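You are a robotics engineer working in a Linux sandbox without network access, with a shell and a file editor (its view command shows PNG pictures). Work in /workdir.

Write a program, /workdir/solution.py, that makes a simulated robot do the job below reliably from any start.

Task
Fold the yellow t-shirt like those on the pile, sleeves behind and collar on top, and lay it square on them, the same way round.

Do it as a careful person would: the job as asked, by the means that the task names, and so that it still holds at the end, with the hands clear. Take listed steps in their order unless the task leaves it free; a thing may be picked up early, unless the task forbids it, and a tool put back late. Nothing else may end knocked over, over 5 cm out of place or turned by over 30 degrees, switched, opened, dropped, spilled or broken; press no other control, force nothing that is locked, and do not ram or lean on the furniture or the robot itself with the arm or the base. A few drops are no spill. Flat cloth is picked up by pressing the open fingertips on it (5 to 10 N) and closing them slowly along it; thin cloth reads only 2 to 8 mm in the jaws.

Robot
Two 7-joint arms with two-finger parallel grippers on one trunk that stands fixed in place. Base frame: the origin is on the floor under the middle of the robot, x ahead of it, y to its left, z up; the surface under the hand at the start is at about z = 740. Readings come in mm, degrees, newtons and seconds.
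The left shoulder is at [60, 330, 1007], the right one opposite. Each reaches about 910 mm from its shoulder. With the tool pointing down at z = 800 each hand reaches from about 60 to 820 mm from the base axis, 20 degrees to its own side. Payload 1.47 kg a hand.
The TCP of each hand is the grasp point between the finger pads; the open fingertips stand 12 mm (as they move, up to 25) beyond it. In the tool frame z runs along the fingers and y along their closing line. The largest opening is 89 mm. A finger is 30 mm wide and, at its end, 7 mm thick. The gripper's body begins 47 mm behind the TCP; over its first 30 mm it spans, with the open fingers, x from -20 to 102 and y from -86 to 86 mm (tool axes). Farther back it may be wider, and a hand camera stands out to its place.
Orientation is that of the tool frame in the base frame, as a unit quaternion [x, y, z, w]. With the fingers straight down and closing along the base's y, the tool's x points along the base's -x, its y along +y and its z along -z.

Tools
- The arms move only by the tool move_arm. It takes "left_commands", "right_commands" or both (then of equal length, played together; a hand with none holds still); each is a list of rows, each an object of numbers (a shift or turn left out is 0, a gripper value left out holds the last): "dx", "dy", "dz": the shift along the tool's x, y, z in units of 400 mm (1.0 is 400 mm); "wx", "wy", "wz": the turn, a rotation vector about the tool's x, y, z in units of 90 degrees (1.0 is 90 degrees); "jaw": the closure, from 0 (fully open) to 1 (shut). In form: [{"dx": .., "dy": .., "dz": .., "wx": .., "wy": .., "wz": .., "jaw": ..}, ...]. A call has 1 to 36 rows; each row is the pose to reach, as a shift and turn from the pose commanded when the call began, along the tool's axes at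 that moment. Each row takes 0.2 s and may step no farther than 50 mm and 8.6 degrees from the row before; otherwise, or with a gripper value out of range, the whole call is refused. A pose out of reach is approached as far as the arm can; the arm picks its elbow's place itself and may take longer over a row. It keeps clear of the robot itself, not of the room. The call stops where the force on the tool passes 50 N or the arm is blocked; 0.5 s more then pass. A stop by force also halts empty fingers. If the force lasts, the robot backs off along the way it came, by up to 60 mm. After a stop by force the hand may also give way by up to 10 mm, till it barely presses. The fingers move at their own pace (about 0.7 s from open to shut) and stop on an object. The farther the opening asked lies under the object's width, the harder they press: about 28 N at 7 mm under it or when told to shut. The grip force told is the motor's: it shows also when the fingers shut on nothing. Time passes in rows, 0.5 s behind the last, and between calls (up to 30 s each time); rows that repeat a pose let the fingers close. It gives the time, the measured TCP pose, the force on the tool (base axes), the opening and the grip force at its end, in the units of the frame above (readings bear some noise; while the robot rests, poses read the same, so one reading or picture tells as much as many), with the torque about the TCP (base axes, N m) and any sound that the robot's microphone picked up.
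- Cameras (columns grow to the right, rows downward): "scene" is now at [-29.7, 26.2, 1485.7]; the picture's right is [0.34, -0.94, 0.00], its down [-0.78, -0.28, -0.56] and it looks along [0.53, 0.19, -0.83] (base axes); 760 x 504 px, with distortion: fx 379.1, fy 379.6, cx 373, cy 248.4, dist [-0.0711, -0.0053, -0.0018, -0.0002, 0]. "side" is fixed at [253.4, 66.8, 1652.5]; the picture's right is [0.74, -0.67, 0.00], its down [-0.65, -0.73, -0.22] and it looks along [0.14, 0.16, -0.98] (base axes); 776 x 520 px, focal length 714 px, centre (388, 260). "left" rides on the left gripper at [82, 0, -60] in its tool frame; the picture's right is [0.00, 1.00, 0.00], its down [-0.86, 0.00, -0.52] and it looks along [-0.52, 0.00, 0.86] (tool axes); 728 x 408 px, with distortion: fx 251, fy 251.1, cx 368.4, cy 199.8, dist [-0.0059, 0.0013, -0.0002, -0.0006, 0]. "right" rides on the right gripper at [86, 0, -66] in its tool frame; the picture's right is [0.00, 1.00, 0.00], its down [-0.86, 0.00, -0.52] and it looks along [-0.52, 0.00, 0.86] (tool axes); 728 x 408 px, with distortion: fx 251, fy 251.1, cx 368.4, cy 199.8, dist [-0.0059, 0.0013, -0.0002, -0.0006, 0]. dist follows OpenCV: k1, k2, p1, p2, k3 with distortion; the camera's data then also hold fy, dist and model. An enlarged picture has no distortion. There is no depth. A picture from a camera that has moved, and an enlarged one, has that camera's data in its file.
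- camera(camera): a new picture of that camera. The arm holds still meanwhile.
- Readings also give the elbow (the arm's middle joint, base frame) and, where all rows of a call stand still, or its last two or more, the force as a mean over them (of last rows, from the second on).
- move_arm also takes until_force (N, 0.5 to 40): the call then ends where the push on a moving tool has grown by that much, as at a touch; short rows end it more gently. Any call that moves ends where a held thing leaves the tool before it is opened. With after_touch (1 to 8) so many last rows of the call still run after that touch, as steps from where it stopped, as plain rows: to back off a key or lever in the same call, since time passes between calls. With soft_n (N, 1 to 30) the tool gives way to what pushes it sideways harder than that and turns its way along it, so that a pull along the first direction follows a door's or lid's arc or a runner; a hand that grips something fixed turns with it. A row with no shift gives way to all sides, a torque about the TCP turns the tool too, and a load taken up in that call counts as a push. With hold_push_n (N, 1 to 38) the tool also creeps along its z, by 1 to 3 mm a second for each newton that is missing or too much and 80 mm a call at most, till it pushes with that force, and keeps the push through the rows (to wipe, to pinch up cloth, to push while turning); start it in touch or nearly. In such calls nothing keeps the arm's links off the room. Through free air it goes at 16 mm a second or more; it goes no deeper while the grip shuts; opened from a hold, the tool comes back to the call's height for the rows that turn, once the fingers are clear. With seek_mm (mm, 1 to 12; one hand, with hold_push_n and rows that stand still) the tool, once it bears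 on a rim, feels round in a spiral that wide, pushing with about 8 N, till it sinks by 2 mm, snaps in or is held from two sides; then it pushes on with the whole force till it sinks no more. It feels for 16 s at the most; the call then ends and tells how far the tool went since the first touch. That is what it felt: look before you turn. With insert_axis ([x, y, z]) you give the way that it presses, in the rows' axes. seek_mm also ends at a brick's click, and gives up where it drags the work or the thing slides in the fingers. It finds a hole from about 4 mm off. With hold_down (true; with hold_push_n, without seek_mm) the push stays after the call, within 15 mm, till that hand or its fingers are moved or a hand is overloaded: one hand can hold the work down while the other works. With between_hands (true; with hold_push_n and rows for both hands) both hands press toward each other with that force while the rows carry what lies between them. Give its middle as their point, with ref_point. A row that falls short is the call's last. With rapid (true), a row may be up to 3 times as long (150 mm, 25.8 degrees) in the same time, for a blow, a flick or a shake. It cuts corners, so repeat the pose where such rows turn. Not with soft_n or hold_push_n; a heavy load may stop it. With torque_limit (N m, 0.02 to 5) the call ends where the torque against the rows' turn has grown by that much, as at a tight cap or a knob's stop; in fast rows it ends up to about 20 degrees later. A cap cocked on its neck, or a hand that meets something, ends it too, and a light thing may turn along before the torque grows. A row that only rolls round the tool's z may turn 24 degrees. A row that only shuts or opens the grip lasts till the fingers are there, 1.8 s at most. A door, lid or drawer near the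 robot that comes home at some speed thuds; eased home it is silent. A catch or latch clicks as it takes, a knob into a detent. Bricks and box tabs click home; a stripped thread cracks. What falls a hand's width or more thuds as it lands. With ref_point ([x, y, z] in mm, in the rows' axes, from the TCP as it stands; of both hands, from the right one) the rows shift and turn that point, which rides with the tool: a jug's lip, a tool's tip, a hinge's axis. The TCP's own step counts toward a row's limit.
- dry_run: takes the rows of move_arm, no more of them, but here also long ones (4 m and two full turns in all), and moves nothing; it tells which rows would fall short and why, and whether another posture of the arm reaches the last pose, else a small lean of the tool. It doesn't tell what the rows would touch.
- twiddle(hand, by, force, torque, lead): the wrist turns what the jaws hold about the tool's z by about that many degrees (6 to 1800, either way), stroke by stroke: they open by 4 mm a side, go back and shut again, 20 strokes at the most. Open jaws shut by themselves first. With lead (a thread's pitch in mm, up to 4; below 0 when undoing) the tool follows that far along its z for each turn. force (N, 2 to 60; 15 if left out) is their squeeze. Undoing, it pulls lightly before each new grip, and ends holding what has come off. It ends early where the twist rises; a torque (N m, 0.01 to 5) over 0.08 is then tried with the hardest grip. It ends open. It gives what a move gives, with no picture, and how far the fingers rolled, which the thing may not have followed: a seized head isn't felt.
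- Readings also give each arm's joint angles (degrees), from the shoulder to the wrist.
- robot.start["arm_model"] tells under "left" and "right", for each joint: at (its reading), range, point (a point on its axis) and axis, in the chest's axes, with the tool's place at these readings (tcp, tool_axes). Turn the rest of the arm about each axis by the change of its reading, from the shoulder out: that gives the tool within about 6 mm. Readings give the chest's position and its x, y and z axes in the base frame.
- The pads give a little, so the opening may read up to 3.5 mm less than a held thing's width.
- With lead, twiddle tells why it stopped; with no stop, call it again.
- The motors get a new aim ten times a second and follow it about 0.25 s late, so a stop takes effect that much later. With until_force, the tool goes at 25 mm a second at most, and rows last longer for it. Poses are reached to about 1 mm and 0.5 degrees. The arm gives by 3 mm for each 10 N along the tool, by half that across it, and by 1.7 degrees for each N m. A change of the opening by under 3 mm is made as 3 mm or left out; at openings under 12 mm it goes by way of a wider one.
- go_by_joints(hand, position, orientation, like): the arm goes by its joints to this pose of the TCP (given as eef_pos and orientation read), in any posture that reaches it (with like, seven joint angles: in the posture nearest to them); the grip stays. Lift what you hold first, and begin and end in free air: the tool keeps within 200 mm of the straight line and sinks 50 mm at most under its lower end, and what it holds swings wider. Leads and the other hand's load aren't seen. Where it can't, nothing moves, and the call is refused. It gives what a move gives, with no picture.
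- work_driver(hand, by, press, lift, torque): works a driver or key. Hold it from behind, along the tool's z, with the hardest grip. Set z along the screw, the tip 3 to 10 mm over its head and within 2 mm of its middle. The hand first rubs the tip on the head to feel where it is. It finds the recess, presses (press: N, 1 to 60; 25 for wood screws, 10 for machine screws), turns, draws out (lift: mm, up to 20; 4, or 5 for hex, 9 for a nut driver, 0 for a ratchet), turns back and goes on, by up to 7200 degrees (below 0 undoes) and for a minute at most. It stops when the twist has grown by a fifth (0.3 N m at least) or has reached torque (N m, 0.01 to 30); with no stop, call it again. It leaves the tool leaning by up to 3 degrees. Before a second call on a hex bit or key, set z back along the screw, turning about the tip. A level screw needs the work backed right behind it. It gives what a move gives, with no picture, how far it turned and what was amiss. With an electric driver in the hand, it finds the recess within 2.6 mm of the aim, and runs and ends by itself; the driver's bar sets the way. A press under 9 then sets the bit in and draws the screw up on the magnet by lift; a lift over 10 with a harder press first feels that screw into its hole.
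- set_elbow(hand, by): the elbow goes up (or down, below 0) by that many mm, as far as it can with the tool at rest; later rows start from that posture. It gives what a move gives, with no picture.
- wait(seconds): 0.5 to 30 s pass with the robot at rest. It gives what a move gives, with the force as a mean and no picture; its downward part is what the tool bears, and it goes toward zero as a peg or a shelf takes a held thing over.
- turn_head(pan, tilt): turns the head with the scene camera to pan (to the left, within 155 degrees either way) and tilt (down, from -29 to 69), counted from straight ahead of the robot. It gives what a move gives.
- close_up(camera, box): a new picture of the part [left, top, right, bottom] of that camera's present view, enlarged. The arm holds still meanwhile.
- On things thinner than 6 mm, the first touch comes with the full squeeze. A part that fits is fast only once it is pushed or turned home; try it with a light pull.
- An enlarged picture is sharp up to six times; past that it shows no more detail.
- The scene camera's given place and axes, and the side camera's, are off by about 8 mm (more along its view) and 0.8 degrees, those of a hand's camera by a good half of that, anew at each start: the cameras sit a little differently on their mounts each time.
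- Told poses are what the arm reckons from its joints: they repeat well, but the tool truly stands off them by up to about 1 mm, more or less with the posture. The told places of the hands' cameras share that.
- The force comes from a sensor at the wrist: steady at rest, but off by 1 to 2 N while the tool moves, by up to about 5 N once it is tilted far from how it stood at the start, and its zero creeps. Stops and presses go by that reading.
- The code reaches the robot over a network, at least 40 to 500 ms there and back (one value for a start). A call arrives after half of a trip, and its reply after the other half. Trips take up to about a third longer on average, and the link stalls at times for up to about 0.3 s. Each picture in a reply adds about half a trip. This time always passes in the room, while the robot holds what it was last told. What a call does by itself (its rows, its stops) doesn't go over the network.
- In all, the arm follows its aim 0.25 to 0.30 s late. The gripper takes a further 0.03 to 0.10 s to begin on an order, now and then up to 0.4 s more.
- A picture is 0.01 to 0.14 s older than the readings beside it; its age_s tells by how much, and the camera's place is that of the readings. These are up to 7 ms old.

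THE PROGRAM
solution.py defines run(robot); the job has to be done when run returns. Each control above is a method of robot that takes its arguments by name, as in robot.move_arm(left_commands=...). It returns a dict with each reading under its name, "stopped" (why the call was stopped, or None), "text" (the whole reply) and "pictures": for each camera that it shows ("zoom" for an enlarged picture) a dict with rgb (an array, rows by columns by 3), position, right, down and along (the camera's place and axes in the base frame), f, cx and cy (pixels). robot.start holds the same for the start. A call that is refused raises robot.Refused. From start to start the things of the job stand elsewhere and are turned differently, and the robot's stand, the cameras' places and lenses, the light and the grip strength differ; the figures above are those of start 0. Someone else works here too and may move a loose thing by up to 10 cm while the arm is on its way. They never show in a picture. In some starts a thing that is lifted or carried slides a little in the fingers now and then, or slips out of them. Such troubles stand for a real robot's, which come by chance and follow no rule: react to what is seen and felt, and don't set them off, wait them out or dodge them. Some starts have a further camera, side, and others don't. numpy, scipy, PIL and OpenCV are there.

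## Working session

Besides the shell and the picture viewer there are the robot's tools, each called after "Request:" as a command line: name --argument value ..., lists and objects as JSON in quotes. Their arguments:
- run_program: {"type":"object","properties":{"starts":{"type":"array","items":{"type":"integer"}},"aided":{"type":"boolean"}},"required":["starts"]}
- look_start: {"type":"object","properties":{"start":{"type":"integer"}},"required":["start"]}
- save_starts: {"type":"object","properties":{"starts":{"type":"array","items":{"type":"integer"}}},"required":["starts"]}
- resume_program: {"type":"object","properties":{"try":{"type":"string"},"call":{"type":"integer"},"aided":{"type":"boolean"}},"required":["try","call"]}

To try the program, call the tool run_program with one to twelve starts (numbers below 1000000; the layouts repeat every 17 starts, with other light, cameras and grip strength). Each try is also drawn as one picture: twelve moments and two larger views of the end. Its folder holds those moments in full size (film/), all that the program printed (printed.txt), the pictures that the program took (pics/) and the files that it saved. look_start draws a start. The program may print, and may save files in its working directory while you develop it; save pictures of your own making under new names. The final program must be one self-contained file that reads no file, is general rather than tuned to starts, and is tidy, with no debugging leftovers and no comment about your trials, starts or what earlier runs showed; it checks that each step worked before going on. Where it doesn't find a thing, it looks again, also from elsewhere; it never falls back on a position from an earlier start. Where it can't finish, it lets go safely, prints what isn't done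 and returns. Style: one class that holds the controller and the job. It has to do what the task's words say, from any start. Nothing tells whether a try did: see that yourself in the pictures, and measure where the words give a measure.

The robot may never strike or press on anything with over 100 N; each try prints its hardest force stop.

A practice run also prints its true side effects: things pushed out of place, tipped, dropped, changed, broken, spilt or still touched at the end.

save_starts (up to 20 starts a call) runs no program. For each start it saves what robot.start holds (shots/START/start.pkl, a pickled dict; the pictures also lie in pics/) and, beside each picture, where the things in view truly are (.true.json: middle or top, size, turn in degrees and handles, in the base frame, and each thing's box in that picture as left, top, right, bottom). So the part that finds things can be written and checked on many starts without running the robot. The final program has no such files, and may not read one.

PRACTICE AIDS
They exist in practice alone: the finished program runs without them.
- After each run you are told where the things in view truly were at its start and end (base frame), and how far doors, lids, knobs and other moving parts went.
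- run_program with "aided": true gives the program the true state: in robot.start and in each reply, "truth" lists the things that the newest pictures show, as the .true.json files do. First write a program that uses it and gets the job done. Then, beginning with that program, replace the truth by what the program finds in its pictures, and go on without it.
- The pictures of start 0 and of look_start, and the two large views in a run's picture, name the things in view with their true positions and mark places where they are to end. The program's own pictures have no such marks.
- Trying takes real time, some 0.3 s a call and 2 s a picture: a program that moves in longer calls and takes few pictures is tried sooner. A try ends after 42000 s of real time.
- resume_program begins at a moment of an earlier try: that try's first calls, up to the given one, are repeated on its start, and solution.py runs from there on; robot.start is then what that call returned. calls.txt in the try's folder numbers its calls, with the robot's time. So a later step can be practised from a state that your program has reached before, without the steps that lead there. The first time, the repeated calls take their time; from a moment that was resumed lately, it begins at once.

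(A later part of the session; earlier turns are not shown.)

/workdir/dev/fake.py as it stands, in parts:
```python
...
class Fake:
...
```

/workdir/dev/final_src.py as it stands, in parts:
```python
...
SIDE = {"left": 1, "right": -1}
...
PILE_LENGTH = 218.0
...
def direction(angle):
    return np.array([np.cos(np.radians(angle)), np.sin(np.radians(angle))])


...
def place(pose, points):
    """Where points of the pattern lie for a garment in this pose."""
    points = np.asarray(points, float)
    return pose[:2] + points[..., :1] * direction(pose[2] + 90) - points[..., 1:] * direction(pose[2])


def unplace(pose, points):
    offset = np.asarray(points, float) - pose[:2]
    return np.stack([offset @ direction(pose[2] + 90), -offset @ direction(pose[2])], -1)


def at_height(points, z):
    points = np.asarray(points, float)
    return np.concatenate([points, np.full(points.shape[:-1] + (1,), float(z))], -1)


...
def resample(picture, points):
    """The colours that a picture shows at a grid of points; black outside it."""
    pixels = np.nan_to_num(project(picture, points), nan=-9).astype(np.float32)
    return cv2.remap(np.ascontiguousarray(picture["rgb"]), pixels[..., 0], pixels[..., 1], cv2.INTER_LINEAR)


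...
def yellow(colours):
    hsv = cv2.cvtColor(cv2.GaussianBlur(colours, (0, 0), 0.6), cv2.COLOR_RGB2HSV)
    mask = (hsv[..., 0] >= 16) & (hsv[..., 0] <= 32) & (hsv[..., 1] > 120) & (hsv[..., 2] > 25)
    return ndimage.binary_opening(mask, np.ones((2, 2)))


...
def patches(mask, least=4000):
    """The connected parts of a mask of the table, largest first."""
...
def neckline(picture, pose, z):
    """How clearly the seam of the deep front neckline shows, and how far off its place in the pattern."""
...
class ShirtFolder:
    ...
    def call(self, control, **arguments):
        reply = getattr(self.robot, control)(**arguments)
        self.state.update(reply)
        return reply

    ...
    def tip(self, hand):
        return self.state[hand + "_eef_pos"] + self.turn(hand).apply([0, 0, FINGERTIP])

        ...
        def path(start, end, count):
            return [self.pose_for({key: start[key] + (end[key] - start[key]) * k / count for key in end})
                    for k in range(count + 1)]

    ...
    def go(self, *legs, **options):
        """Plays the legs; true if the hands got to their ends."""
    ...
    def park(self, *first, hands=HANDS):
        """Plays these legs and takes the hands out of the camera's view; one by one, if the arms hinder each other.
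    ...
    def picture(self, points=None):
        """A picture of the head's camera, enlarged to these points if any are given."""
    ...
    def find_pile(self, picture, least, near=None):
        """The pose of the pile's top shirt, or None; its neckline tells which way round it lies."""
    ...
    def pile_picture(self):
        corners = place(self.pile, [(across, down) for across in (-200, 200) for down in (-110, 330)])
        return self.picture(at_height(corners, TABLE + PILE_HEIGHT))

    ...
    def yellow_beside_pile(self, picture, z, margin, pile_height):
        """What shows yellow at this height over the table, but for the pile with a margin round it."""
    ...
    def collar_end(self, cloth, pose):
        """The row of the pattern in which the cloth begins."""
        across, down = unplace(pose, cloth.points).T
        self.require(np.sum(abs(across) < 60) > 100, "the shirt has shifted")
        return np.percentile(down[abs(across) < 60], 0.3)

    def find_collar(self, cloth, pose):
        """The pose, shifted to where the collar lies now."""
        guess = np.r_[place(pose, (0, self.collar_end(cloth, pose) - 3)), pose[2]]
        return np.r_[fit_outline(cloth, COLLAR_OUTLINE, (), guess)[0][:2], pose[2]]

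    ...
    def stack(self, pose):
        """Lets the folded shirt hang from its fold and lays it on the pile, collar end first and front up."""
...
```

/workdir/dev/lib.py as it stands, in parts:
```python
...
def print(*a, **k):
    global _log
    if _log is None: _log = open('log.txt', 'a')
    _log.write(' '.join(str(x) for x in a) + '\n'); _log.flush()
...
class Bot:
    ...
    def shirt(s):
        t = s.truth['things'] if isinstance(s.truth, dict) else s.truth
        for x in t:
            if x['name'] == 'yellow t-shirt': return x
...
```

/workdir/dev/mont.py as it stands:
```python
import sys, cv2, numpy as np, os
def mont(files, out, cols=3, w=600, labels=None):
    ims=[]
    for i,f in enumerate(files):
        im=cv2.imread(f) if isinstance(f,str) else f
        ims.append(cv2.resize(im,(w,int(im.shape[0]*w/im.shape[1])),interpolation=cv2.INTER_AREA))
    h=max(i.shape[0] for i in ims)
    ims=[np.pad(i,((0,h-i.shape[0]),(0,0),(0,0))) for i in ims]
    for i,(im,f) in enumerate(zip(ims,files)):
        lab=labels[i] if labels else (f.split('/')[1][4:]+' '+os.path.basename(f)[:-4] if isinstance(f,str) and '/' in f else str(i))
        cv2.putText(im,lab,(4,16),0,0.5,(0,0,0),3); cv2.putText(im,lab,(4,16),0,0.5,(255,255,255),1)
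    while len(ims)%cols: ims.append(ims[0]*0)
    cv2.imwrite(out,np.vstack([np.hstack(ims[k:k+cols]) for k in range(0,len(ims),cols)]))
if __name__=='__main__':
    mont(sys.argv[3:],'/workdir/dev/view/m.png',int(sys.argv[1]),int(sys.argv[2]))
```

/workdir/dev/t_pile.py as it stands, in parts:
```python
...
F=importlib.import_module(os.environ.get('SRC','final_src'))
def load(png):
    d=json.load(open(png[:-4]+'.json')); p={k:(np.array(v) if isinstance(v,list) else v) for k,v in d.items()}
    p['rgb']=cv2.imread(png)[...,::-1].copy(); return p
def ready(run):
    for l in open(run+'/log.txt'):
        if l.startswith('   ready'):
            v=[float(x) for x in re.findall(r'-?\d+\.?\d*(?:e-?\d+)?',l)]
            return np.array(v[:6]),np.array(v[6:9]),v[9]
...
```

```bash
cd /workdir; ls runs/024_start153 runs/024_start153/film; ls runs/024_start153/pics | grep png | tail -6; tail -8 runs/024_start153/calls.txt | cut -c1-200; cat dev/over.py; python3 -c "
import cv2;print(cv2.imread('runs/024_start153/film.png').shape)"
```

```text
runs/024_start153:
calls.txt
film
film.png
pics
printed.txt
solution.py

runs/024_start153/film:
00_0s.png
01_9s.png
02_26s.png
03_37s.png
04_50s.png
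05_69s.png
06_84s.png
07_104s.png
08_121s.png
09_135s.png
10_164s.png
11_183s.png
074_zoom.png
082_zoom.png
088_zoom.png
095_zoom.png
096_zoom.png
098_left.png
70 167.6 s move_arm
71 172.2 s move_arm
72 175.6 s go_by_joints
73 176.1 s close_up
74 177.0 s close_up
75 180.1 s move_arm
76 180.6 s camera
77 182.8 s move_arm
import sys,glob,re,os; sys.path.insert(0,'/workdir/dev')
from t_sleeve import *
C={0:(392,465),1:(542,216),8:(442,365),14:(392,265)}
for ks,c in(((2,3,5,9),(442,215)),((4,6,12),(492,266)),((7,13,15),(392,215)),((10,11,16),(592,265))):
    for k in ks: C[k]=c
def show(f,c,z=792,h=150,k=1.25):
    p,t,st=pickle.load(open(f,'rb'))
    grid=np.stack(np.meshgrid(c[0]+h-np.arange(2*h*k)/k,c[1]+h-np.arange(2*h*k)/k,indexing='ij'),-1)
    im=resample(p,at_height(grid,z))[:,:,::-1].copy(); px=lambda P:(int((c[1]+h-P[1])*k),int((c[0]+h-P[0])*k))
    for m,col in((0,(255,0,0)),(25,(0,0,255)),(-25,(0,0,255))): cv2.rectangle(im,px((c[0]+114.5+m,c[1]+94.5+m)),px((c[0]-114.5-m,c[1]-94.5-m)),col,1)
    return im
ims=[];ls=[]
for pat in sys.argv[3:]:
    for f in sorted(glob.glob(pat),key=lambda f:(int(f.split('start')[1].split('/')[0]),f)):
        n=int(f.split('start')[1].split('/')[0]); ims.append(show(f,np.array(C[n%17],float))); ls.append(f'{n} '+os.path.basename(f)[:3])
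mont(ims,'dev/view/m.png',int(sys.argv[1]),int(sys.argv[2]),ls)
(1000, 1280, 3)
```

View /workdir/runs/024_start166/film.png

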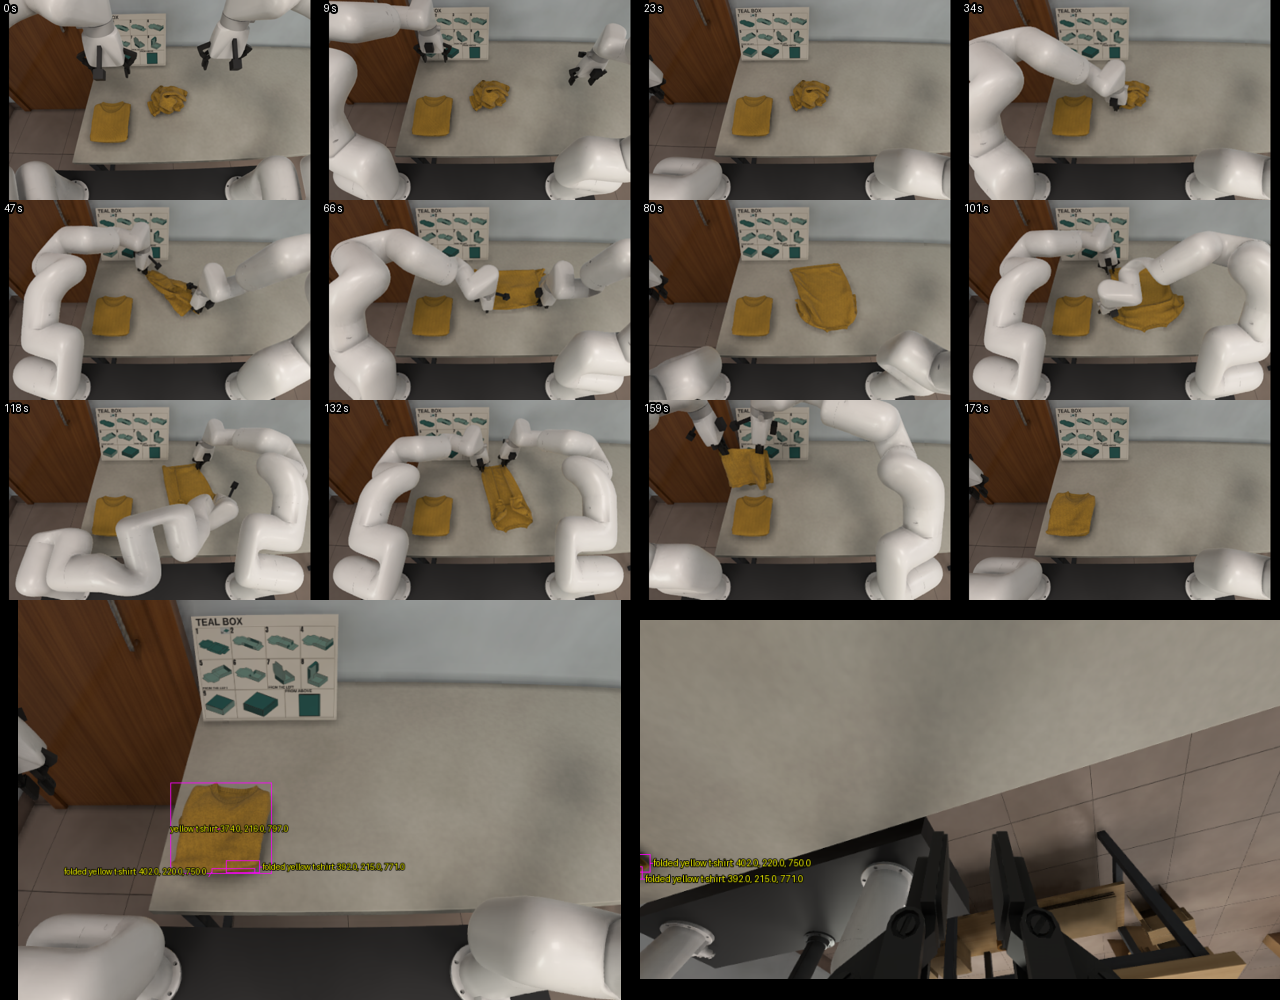

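```bash
cd /workdir; cat > dev/endviews.py <<'EOF'
import sys,glob,os; sys.path.insert(0,'/workdir/dev')
from t_pile import F,load,np,cv2
from mont import mont
C={0:(392,465),1:(542,216),8:(442,365),14:(392,265)}
for ks,c in(((2,3,5,9),(442,215)),((4,6,12),(492,266)),((7,13,15),(392,215)),((10,11,16),(592,265))):
    for k in ks: C[k]=c
def last(run,kind,back=1): return sorted(glob.glob(f'{run}/pics/*_{kind}.png'))[-back]
def show(p,c,z,h=155,k=1.2):
    grid=np.stack(np.meshgrid(c[0]+h-np.arange(2*h*k)/k,c[1]+h-np.arange(2*h*k)/k,indexing='ij'),-1)
    im=F.resample(p,F.at_height(grid,z))[:,:,::-1].copy(); px=lambda P:(int((c[1]+h-P[1])*k),int((c[0]+h-P[0])*k))
    for m,col in((0,(255,0,0)),(25,(0,0,255)),(-25,(0,0,255))): cv2.rectangle(im,px((c[0]+114.5+m,c[1]+94.5+m)),px((c[0]-114.5-m,c[1]-94.5-m)),col,1)
    return im
if __name__=='__main__':
    ims=[];ls=[]
    for run in sorted(glob.glob(sys.argv[1])):
        n=int(run.split('start')[1]); c=np.array(C[n%17],float)
        ims.append(show(load(last(run,'left')),c,794)); ls.append(f'{n} wrist')
    mont(ims,'dev/view/m.png',4,372,ls)
    ims=[];ls=[]
    for run in sorted(glob.glob(sys.argv[1])):
        ims.append(load(last(run,'zoom',2))['rgb'][:,:,::-1].copy()); ls.append(run.split('start')[1])
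    mont(ims,'dev/view/m2.png',4,450,ls)
EOF
python3 dev/endviews.py 'runs/024_*'
```

```text
(no output)
```

View /workdir/dev/view/m.png

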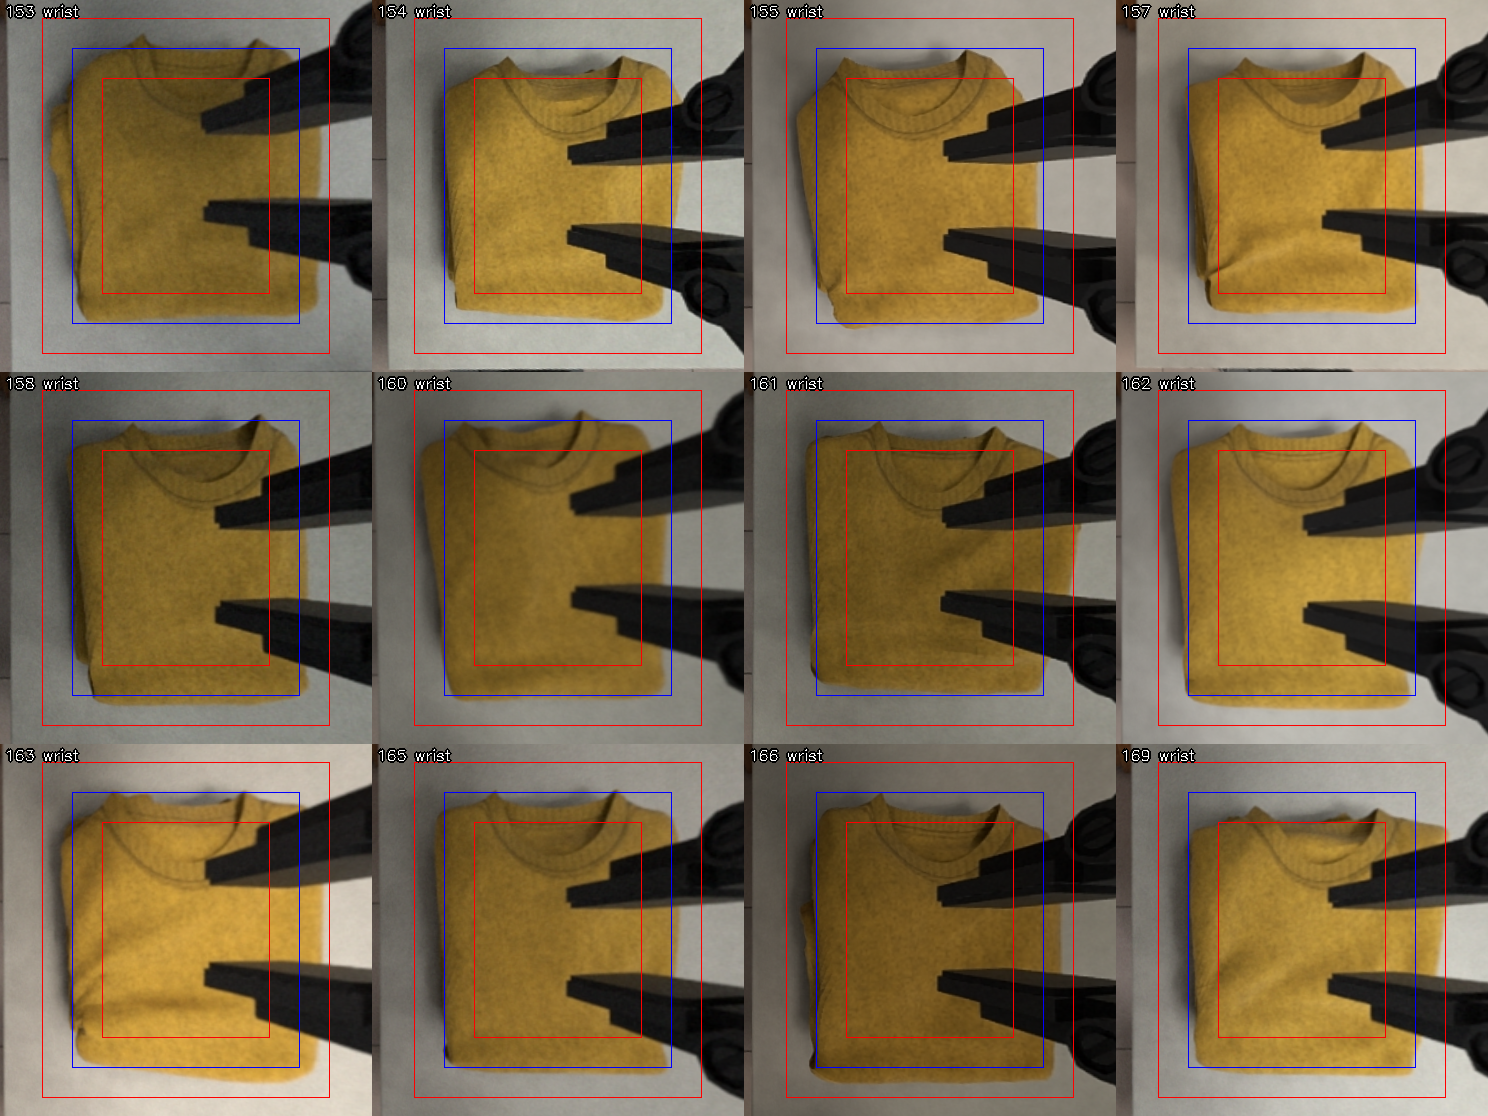

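View /workdir/dev/view/m2.png

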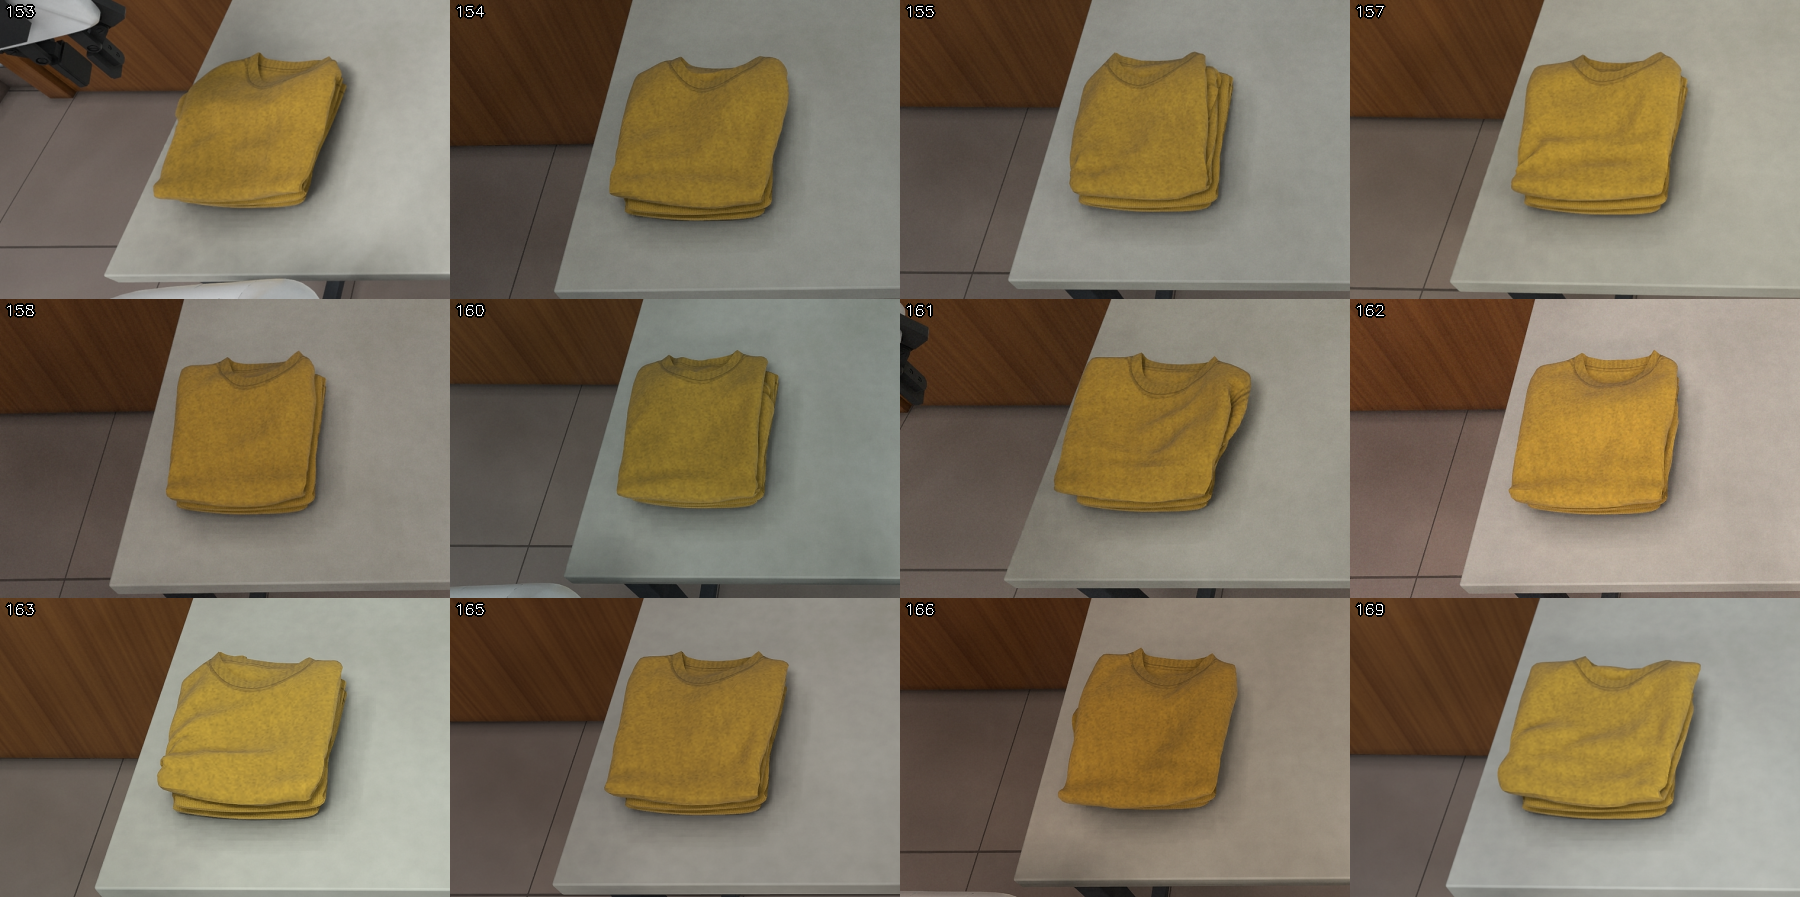

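```bash
cd /workdir; cat > dev/measure.py <<'EOF'
"""Extent of the laid shirt from head and wrist silhouettes together, against the pile's true top shirt."""
import sys,glob; sys.path.insert(0,'/workdir/dev')
from endviews import *
from scipy import ndimage
g=F.ShirtFolder.__new__(F.ShirtFolder); ims=[];ls=[]
print('start  beyond the true edge (mm): far near left right | size | bulge over own median edge L R | neck across')
for run in sorted(glob.glob(sys.argv[1])):
    n=int(run.split('start')[1]); c=np.array(C[n%17],float); true=np.r_[c,1.0]
    before=load(last(run,'zoom',3)); head=load(last(run,'zoom',2)); wrist=load(last(run,'left')); neckp=load(last(run,'zoom',1))
    pose=g.find_pile(before,0.55); seen=F.place(pose,(0,109)); shift=np.r_[c+[-3,1.2]-seen,0]
    head['position']=head['position']+shift; neckp['position']=neckp['position']+shift
    a,d=np.meshgrid(np.arange(-160.,161),np.arange(-160.,161),indexing='xy'); P=F.place(true,np.stack([-a,d],-1))
    hull=np.zeros(a.shape,bool)
    for z in range(788,809,4):
        H=F.yellow(F.resample(head,F.at_height(P,z))); w=F.resample(wrist,F.at_height(P,z))
        hsv=cv2.cvtColor(w,cv2.COLOR_RGB2HSV); dark=ndimage.binary_dilation(ndimage.binary_opening((hsv[...,2]<0.62*np.median(hsv[110:210,90:150,2]))&(hsv[...,1]<110)&(a>0),np.ones((5,5))),iterations=5)
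        hull|=H&(F.yellow(w)|dark)
    hull=ndimage.binary_opening(ndimage.binary_fill_holes(hull),np.ones((3,3))); lab,_=ndimage.label(hull); hull=lab==lab[160,100]
    far,near,left,right=-d[hull].min(),d[hull].max(),-a[hull].min(),a[hull].max()
    rows=[r for r in range(321) if hull[r].sum()>150]; L=np.array([-a[r][hull[r]].min() for r in rows]); R=np.array([a[r][hull[r]].max() for r in rows])
    s,sh=F.neckline(neckp,np.r_[F.place(true,(0,-109)),1.0],806)
    print(n,*[f'{v:5.0f}' for v in (far-114.5,near-114.5,left-94.5,right-94.5)],'|',f'{far+near:.0f} x {left+right:.0f} (median width {np.median(L+R):.0f})','|',f'{L.max()-np.median(L):3.0f} {R.max()-np.median(R):3.0f}','|',f'{sh[0]-(np.median(L)-np.median(R))/2:4.0f}')
    im=F.resample(head,F.at_height(P,800))[...,::-1].copy(); cs,_=cv2.findContours(hull.astype(np.uint8),cv2.RETR_EXTERNAL,cv2.CHAIN_APPROX_NONE); cv2.drawContours(im,cs,-1,(0,255,0),1)
    for m,col in((0,(255,0,0)),(25,(0,0,255))): cv2.rectangle(im,(int(160-94.5-m),int(160-114.5-m)),(int(160+94.5+m),int(160+114.5+m)),col,1)
    ims.append(im); ls.append(str(n))
mont(ims,'dev/view/m.png',4,372,ls)
EOF
python3 dev/measure.py 'runs/024_*'
```

```text
start  beyond the true edge (mm): far near left right | size | bulge over own median edge L R | neck across
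153     6    -2    18    26 | 234 x 233 (median width 213) |  14   9 |   -8
154    -6     0     0     8 | 224 x 198 (median width 189) |   2   7 |   -3
155    -0     4    10     8 | 233 x 207 (median width 193) |   5   8 |   30
157    -4    -6     2    12 | 219 x 202 (median width 189) |   5   8 |   12
158    -2    10     4    -2 | 236 x 191 (median width 181) |   4   5 |    7
160    -0     4     8     4 | 233 x 201 (median width 188) |   5   7 |   -8
161    -0     0     8    30 | 229 x 228 (median width 214) |   2  11 |   -4
162    -0    14    14     4 | 242 x 207 (median width 197) |   7   3 |   -0
163     2    16     8    10 | 247 x 207 (median width 199) |   4   5 |   -1
165     2     8     8     4 | 239 x 200 (median width 190) |   3   7 |   -4
166     2    14    12    16 | 244 x 217 (median width 200) |   8  10 |   -6
169   -10    10    -0    16 | 228 x 204 (median width 195) |   2   6 |   -0
```

View /workdir/dev/view/m.png

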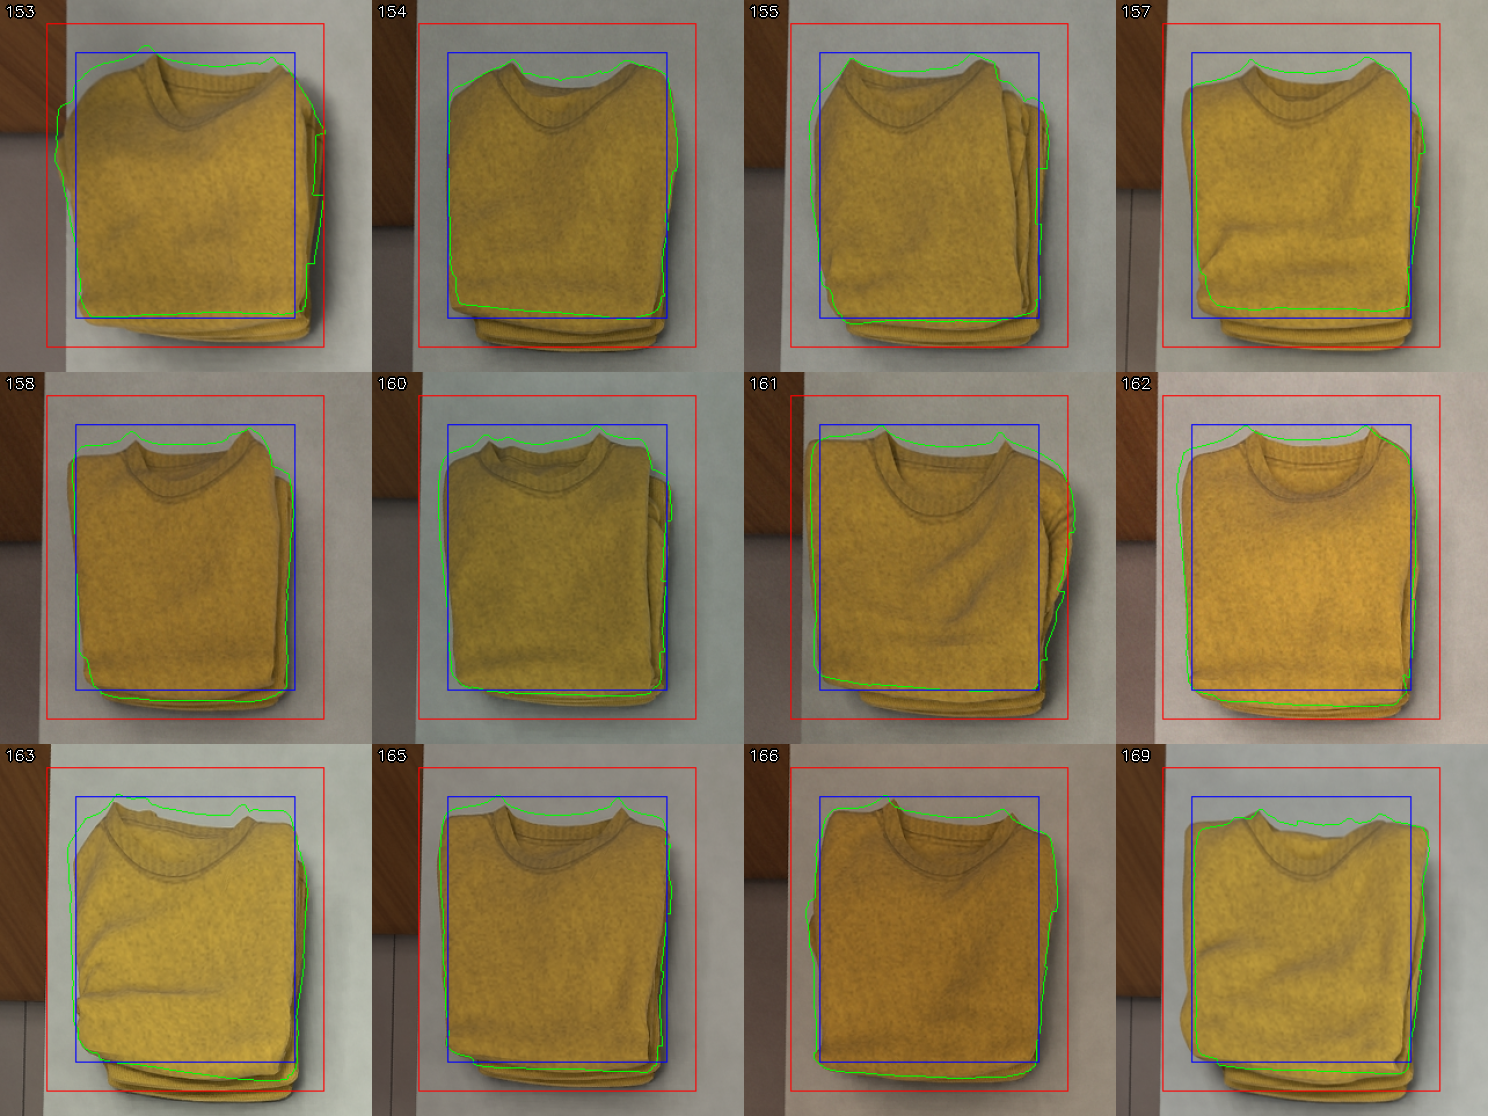

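```bash
cd /workdir; cat > dev/seq.py <<'EOF'
import sys,glob,os; sys.path.insert(0,'/workdir/dev')
from endviews import *
ims=[];ls=[]
for n in sys.argv[2:]:
    run=glob.glob(f'runs/*_start{n}')[-1]
    for b in range(int(sys.argv[1]),3,-1):
        f=last(run,'zoom',b); p=load(f)
        k=1.0; grid=np.stack(np.meshgrid(800-np.arange(540*k)/k,300-np.arange(640*k)/k,indexing='ij'),-1)
        ims.append(F.resample(p,F.at_height(grid,748))[...,::-1].copy()); ls.append(f'{n} '+os.path.basename(f)[:3])
mont(ims,'dev/view/m.png',int(sys.argv[1])-3,440,ls)
EOF
python3 dev/seq.py 7 161 153 155 166
```

```text
(no output)
```

View /workdir/dev/view/m.png

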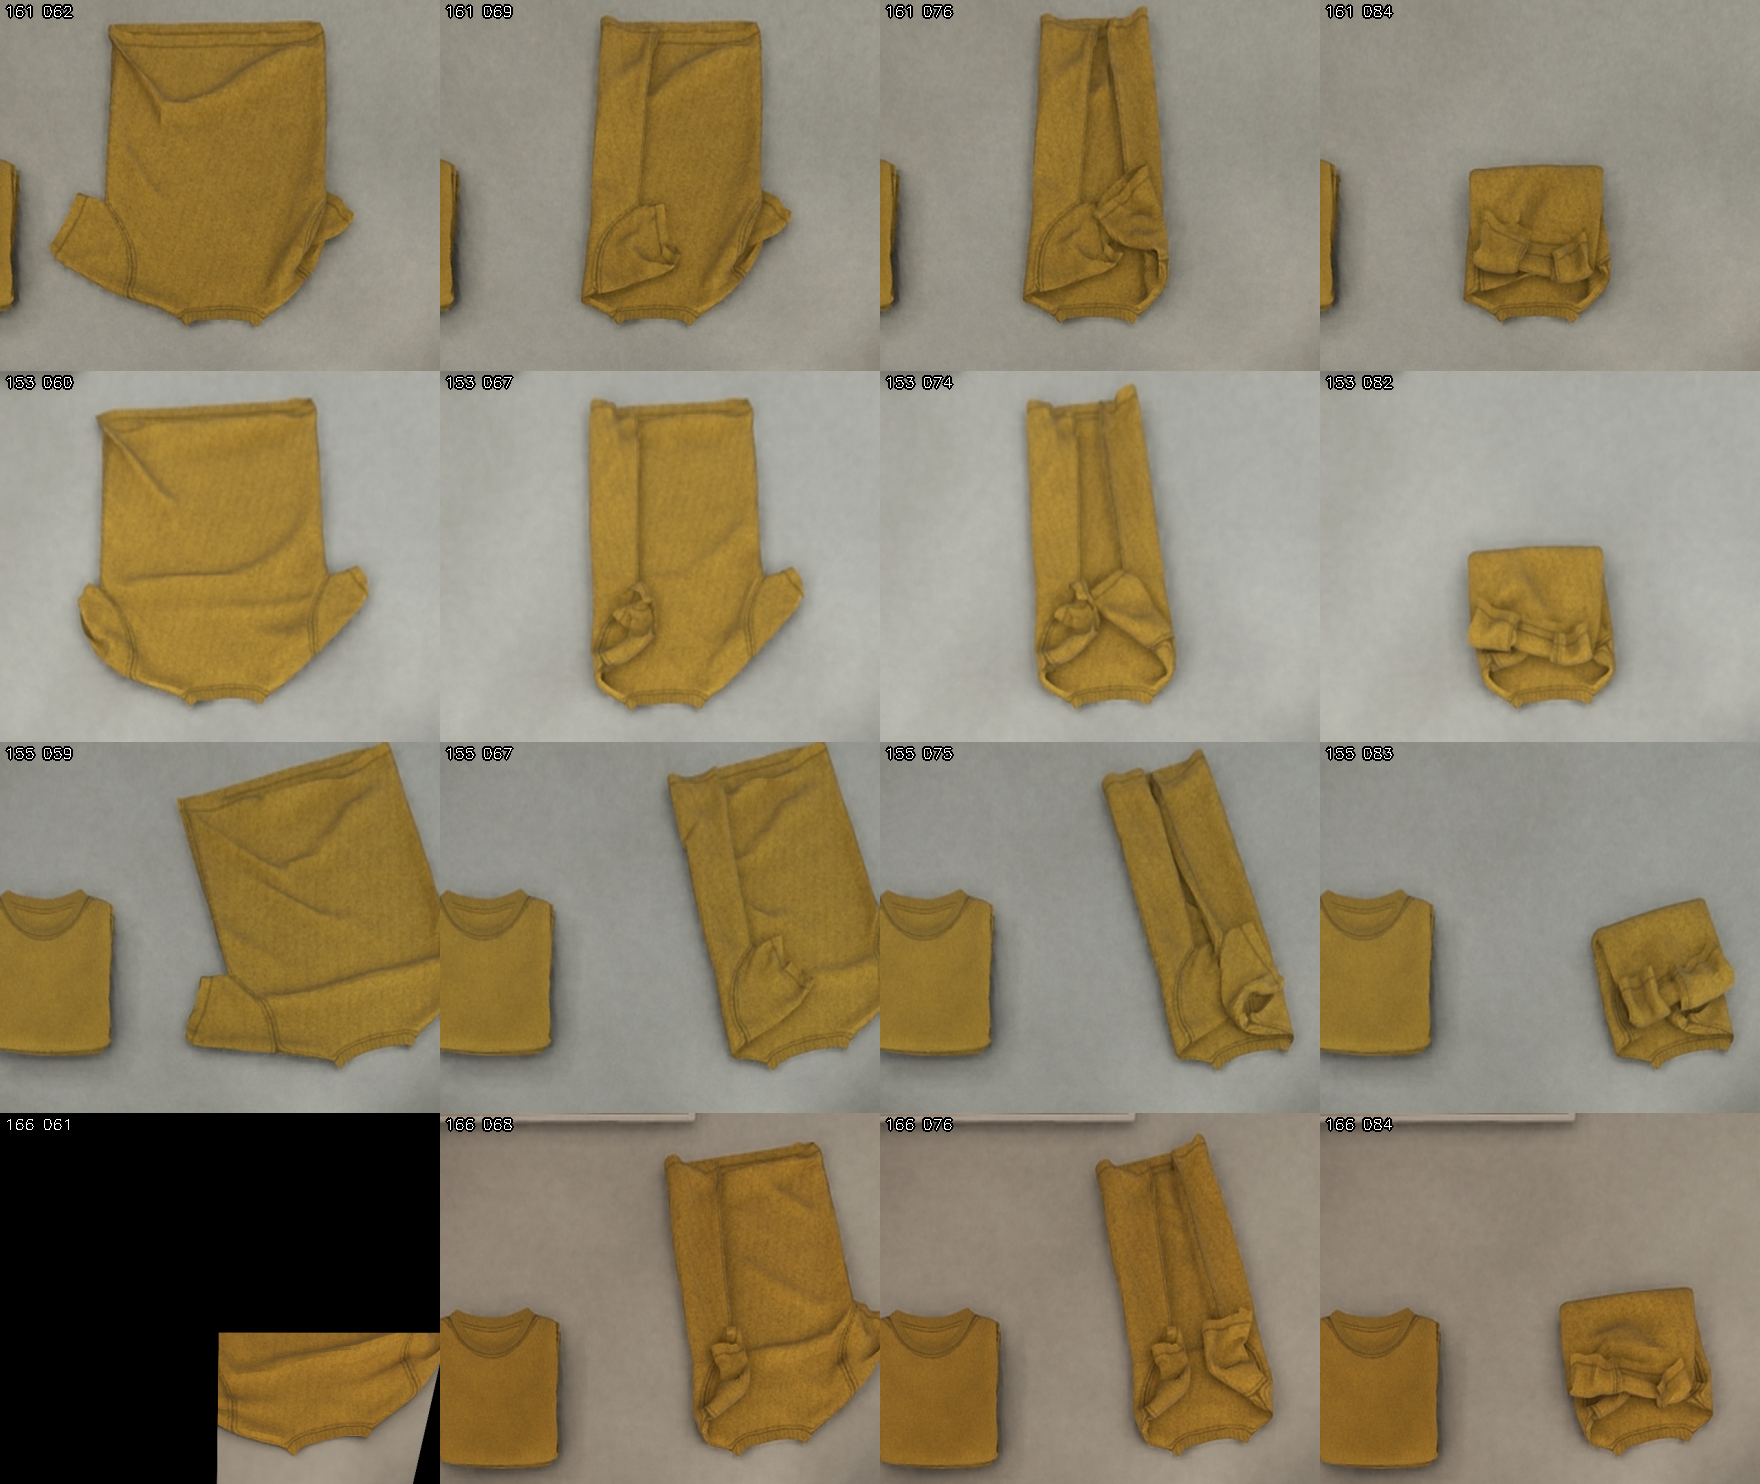

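```bash
cd /workdir; cat > dev/sleevefit.py <<'EOF'
import sys,glob,re,numpy as np
rows=[]
for run in sorted(sum([glob.glob(a) for a in sys.argv[1:]],[])):
    flat=None; collar=None
    for l in open(run+'/log.txt'):
        if l.startswith('   flat'): flat=[int(x) for x in re.findall(r"'(?:left|right)': (\d+)",l)]
        if l.startswith('   collar'): collar=eval(l[l.index('[['):])
        if l.startswith('   length') and flat and collar:
            for k in (0,1): rows.append((k,flat[k],collar[0][k],collar[1][k],int(run.split('start')[1])))
            flat=None
R=np.array(rows)
for k,name in enumerate(('left','right')):
    r=R[R[:,0]==k]
    for lo,hi in((170,190),(190,205),(205,220),(220,232),(232,260)):
        q=r[(r[:,1]>=lo)&(r[:,1]<hi)]
        if len(q): print(name,lo,hi,len(q),'shoulder margin',q[:,2].mean().round(1),q[:,2].std().round(1),'middle',q[:,3].mean().round(1),sorted(q[:,2].tolist()))
EOF
python3 dev/sleevefit.py 'runs/02[0123]_*'
```

```text
left 170 190 6 shoulder margin 95.5 7.4 middle 86.7 [84, 91, 93, 96, 103, 106]
left 190 205 14 shoulder margin 92.1 8.7 middle 85.7 [82, 82, 83, 85, 87, 91, 91, 92, 92, 92, 96, 98, 103, 115]
left 205 220 11 shoulder margin 95.7 9.4 middle 90.1 [80, 89, 89, 90, 90, 92, 96, 102, 104, 108, 113]
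left 220 232 19 shoulder margin 96.1 6.1 middle 88.2 [81, 88, 89, 90, 92, 92, 94, 94, 96, 99, 99, 99, 100, 101, 101, 102, 102, 102, 105]
left 232 260 18 shoulder margin 101.4 7.1 middle 91.3 [86, 94, 95, 95, 96, 96, 96, 96, 103, 103, 104, 106, 106, 107, 109, 109, 111, 113]
right 170 190 3 shoulder margin 91.3 20.3 middle 84.0 [76, 78, 120]
right 190 205 3 shoulder margin 91.0 9.9 middle 88.0 [83, 85, 105]
right 205 220 13 shoulder margin 88.7 9.8 middle 83.1 [75, 76, 79, 83, 85, 85, 87, 88, 91, 95, 96, 106, 107]
right 220 232 16 shoulder margin 94.3 9.1 middle 88.8 [78, 80, 81, 89, 90, 90, 92, 92, 97, 98, 100, 102, 103, 103, 104, 110]
right 232 260 33 shoulder margin 89.9 7.2 middle 85.1 [78, 80, 80, 82, 83, 83, 84, 84, 85, 85, 85, 85, 86, 88, 88, 89, 89, 89, 90, 90, 92, 93, 93, 93, 93, 94, 96, 96, 99, 100, 103, 104, 108]
```

```bash
cd /workdir; cat > dev/flap.py <<'EOF'
import sys,glob,re,pickle; sys.path.insert(0,'dev')
from t_pile import *
out=[]
for run in sorted(sum([glob.glob(a) for a in sys.argv[1:]],[])):
    mount,pile,front=ready(run); g=F.ShirtFolder.__new__(F.ShirtFolder); g.front=front; pose=None; lastside=None
    for l in open(run+'/log.txt'):
        if l.startswith('   pile'): g.pile=np.array([float(x) for x in re.findall(r'-?\d+\.?\d*',l)])
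        if l.startswith('   flat'): pose=np.array([float(x) for x in re.findall(r'-?\d+\.?\d*',l)[:3]])
        if l.startswith('   view') and l.strip().endswith('sides'): lastside=f'{run}/v{int(l.split()[1]):02d}_sides.pkl'
        if l.startswith('   length') and lastside:
            p=pickle.load(open(lastside,'rb'))[0]; lastside=None
            c=F.patches(g.yellow_beside_pile(p,6,13,42))[0]; a,d=F.unplace(pose,c.points).T; d=d-g.collar_end(c,pose)
            def span(lo,hi): q=np.percentile(a[(d>lo)&(d<hi)],[1,99]); return q.mean(),np.ptp(q)
            col=F.unplace(pose,g.find_collar(c,pose)[:2])[0]
            s=[span(45,90),span(90,140),span(200,240),span(385,425)]
            out.append([col,*[x[0] for x in s],*[x[1] for x in s],int(l.split()[-1])])
o=np.array(out); np.set_printoptions(precision=1,suppress=True,linewidth=160)
print(len(o),'collar, centres(shoulder,chest,middle,hem), widths, aside'); print(o.mean(0)); print(o.std(0))
d=o[:,4]-o[:,2]; print('hem - chest centre',d.mean().round(1),d.std().round(1),np.sort(d).round())
d=o[:,0]-o[:,1]; print('collar - shoulder centre',d.mean().round(1),d.std().round(1),np.sort(d).round())
print('shoulder width',np.sort(o[:,5]).round()); print('hem width',np.sort(o[:,8]).round())
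EOF
python3 dev/flap.py 'runs/02[23]_*'
```

```text
30 collar, centres(shoulder,chest,middle,hem), widths, aside
[  1.4  -3.7  -2.8  -1.9  -1.6 181.8 176.5 167.9 152.9   2.8]
[ 6.9  6.2  5.4  4.9  6.   8.8  8.   6.4  5.7 12.3]
hem - chest centre 1.2 6.5 [-19.  -8.  -6.  -6.  -5.  -3.  -2.  -2.  -2.  -2.  -2.  -1.  -0.  -0.   0.   1.   3.   3.   4.   5.   5.   6.   6.   7.   7.   7.   8.   9.  10.  15.]
collar - shoulder centre 5.1 6.0 [-11.  -4.  -3.  -2.  -1.  -0.  -0.   0.   1.   4.   4.   4.   4.   5.   5.   6.   6.   6.   6.   7.   7.   7.   8.   8.  10.  11.  12.  15.  16.  17.]
shoulder width [166. 167. 168. 175. 175. 175. 175. 176. 178. 178. 178. 178. 179. 180. 180. 180. 181. 182. 183. 183. 184. 185. 187. 190. 191. 191. 194. 196. 200. 201.]
hem width [141. 142. 146. 146. 147. 148. 148. 149. 150. 151. 151. 152. 152. 152. 152. 153. 153. 154. 155. 156. 157. 157. 157. 157. 158. 158. 159. 160. 163. 165.]
```

```bash
cd /workdir; tail -4 runs/024_start161/calls.txt; cat > dev/exp_base.py <<'EOF'


import pickle
np.set_printoptions(precision=1, suppress=True, linewidth=200)
class Exp(ShirtFolder):
    k=0
    def snap(s,name):
        s.picture(); views={'head':s.pile_picture()}
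        for side in s.sides:
            out=s.pile[2]+90*SIDE[side]
            s.go({"step":130,"left":dict(xy=place(s.pile,(50*SIDE[side],PILE_LENGTH/2)),z=200,side=out,lean=12*direction(out),gap=22)},{"rows":1})
            views[side]=s.call("camera",camera="left")["pictures"]["left"]
        s.park(hands=["left"]); s.k+=1
        pickle.dump((views,s.pile),open(f'snap{s.k}_{name}.pkl','wb'))
    def show(s,*hands):
        print([(h,unplace(s.pile,s.tip(h)[:2]),round(s.tip(h)[2]-740),s.state[h+'_force']) for h in hands],s.state['stopped'])
EOF
cat > dev/exp1.py <<'EOF'
    sides=('right',)
    def pat(s,hand,down):
        def at(across,z): return {hand:dict(xy=place(s.pile,(SIDE[hand]*across,down)),z=z,side=s.pile[2],lean=-10*SIDE[hand]*direction(s.pile[2]+90),gap=0)}
        s.go({"step":130,**at(150,130)},{"step":50,**at(150,26)},{"step":15,**at(106,28)},{"step":15,**at(104,45)},{"step":10,**at(92,47)},{"rows":1}); s.show(hand)
        s.park({"step":30,**at(115,75)},{"step":60,**at(120,130)},hands=[hand])
    def work(s):
        s.front=250; s.pile=np.array([546,366,0.5]); s.on_pile=True
        s.snap('before'); s.pat('right',60); s.snap('one'); s.pat('right',100); s.snap('two')
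def run(robot): Exp(robot).work()
EOF
cat dev/final_src.py dev/exp_base.py dev/exp1.py > solution.py; cat > /tmp/g.py <<'EOF'
import sys,os; sys.path[:0]=['/workdir','/workdir/dev']; os.chdir('/tmp/f')
import solution,fake
solution.run(fake.Fake(8))
EOF
python3 /tmp/g.py
```

```text
75 162.8 s close_up
76 165.5 s move_arm
77 165.8 s camera
78 168.4 s move_arm
[('right', array([-92.,  60.]), 48, [0.0, 0.0, 0.0])] None
[('right', array([-92., 100.]), 48, [0.0, 0.0, 0.0])] None
```

Request:
resume_program --try "024_start161" --call 78

```text
start 161: the program ran to its end; ended at 205 s after 20 calls; force stops 0; side effects: none; picture: runs/025_start161/film.png
truly, at the start (base frame, mm): yellow t-shirt middle [533.0, 65.0, 770.0], its own corners (two of the hem, then the upper outer ends) [[502.0, 56.0, 751.0], [526.0, 48.0, 741.0], [582.0, -27.0, 741.0], [522.0, 167.0, 742.0]], the middle of its top edge [581.0, 77.0, 742.0], 22% lying open; folded yellow t-shirt middle [442.0, 365.0, 771.0], turned -89.0 degrees; folded yellow t-shirt middle [452.0, 370.0, 750.0], turned -91.0 degrees
truly, at the end (base frame, mm): yellow t-shirt middle [431.0, 363.0, 795.0], its own corners (two of the hem, then the upper outer ends) [[539.0, 438.0, 789.0], [522.0, 287.0, 795.0], [408.0, 327.0, 787.0], [479.0, 346.0, 788.0]], the middle of its top edge [545.0, 361.0, 783.0], 30% lying open; folded yellow t-shirt middle [442.0, 366.0, 771.0], turned -89.0 degrees; folded yellow t-shirt middle [452.0, 370.0, 750.0], turned -91.0 degrees
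[('right', array([-92.7,  59.8]), 46, [-0.2, -0.4, 0.2])] None
[('right', array([-92.9,  97.2]), 47, [-0.2, -0.8, 0.5])] None
```

```bash
cd /workdir; cat > dev/snaps.py <<'EOF'
import sys,glob,os,pickle; sys.path.insert(0,'/workdir/dev')
from endviews import *
ims=[];ls=[];cols=0
for run in sys.argv[1:]:
  n=int(run.split('start')[1]); c=np.array(C[n%17],float)
  for f in sorted(glob.glob(run+'/snap*.pkl')):
    views,pile=pickle.load(open(f,'rb')); cols=len(views)
    for k,p in views.items():
        ims.append(cv2.resize(p['rgb'][...,::-1],(558,372)) [:,93:465].copy() if k=='head' else show(p,c,794)); ls.append(f'{n} {os.path.basename(f)[4:-4]} {k}')
mont(ims,'dev/view/m.png',cols*2 if cols==2 else cols,372,ls)
EOF
python3 dev/snaps.py runs/025_start161
```

```text
(no output)
```

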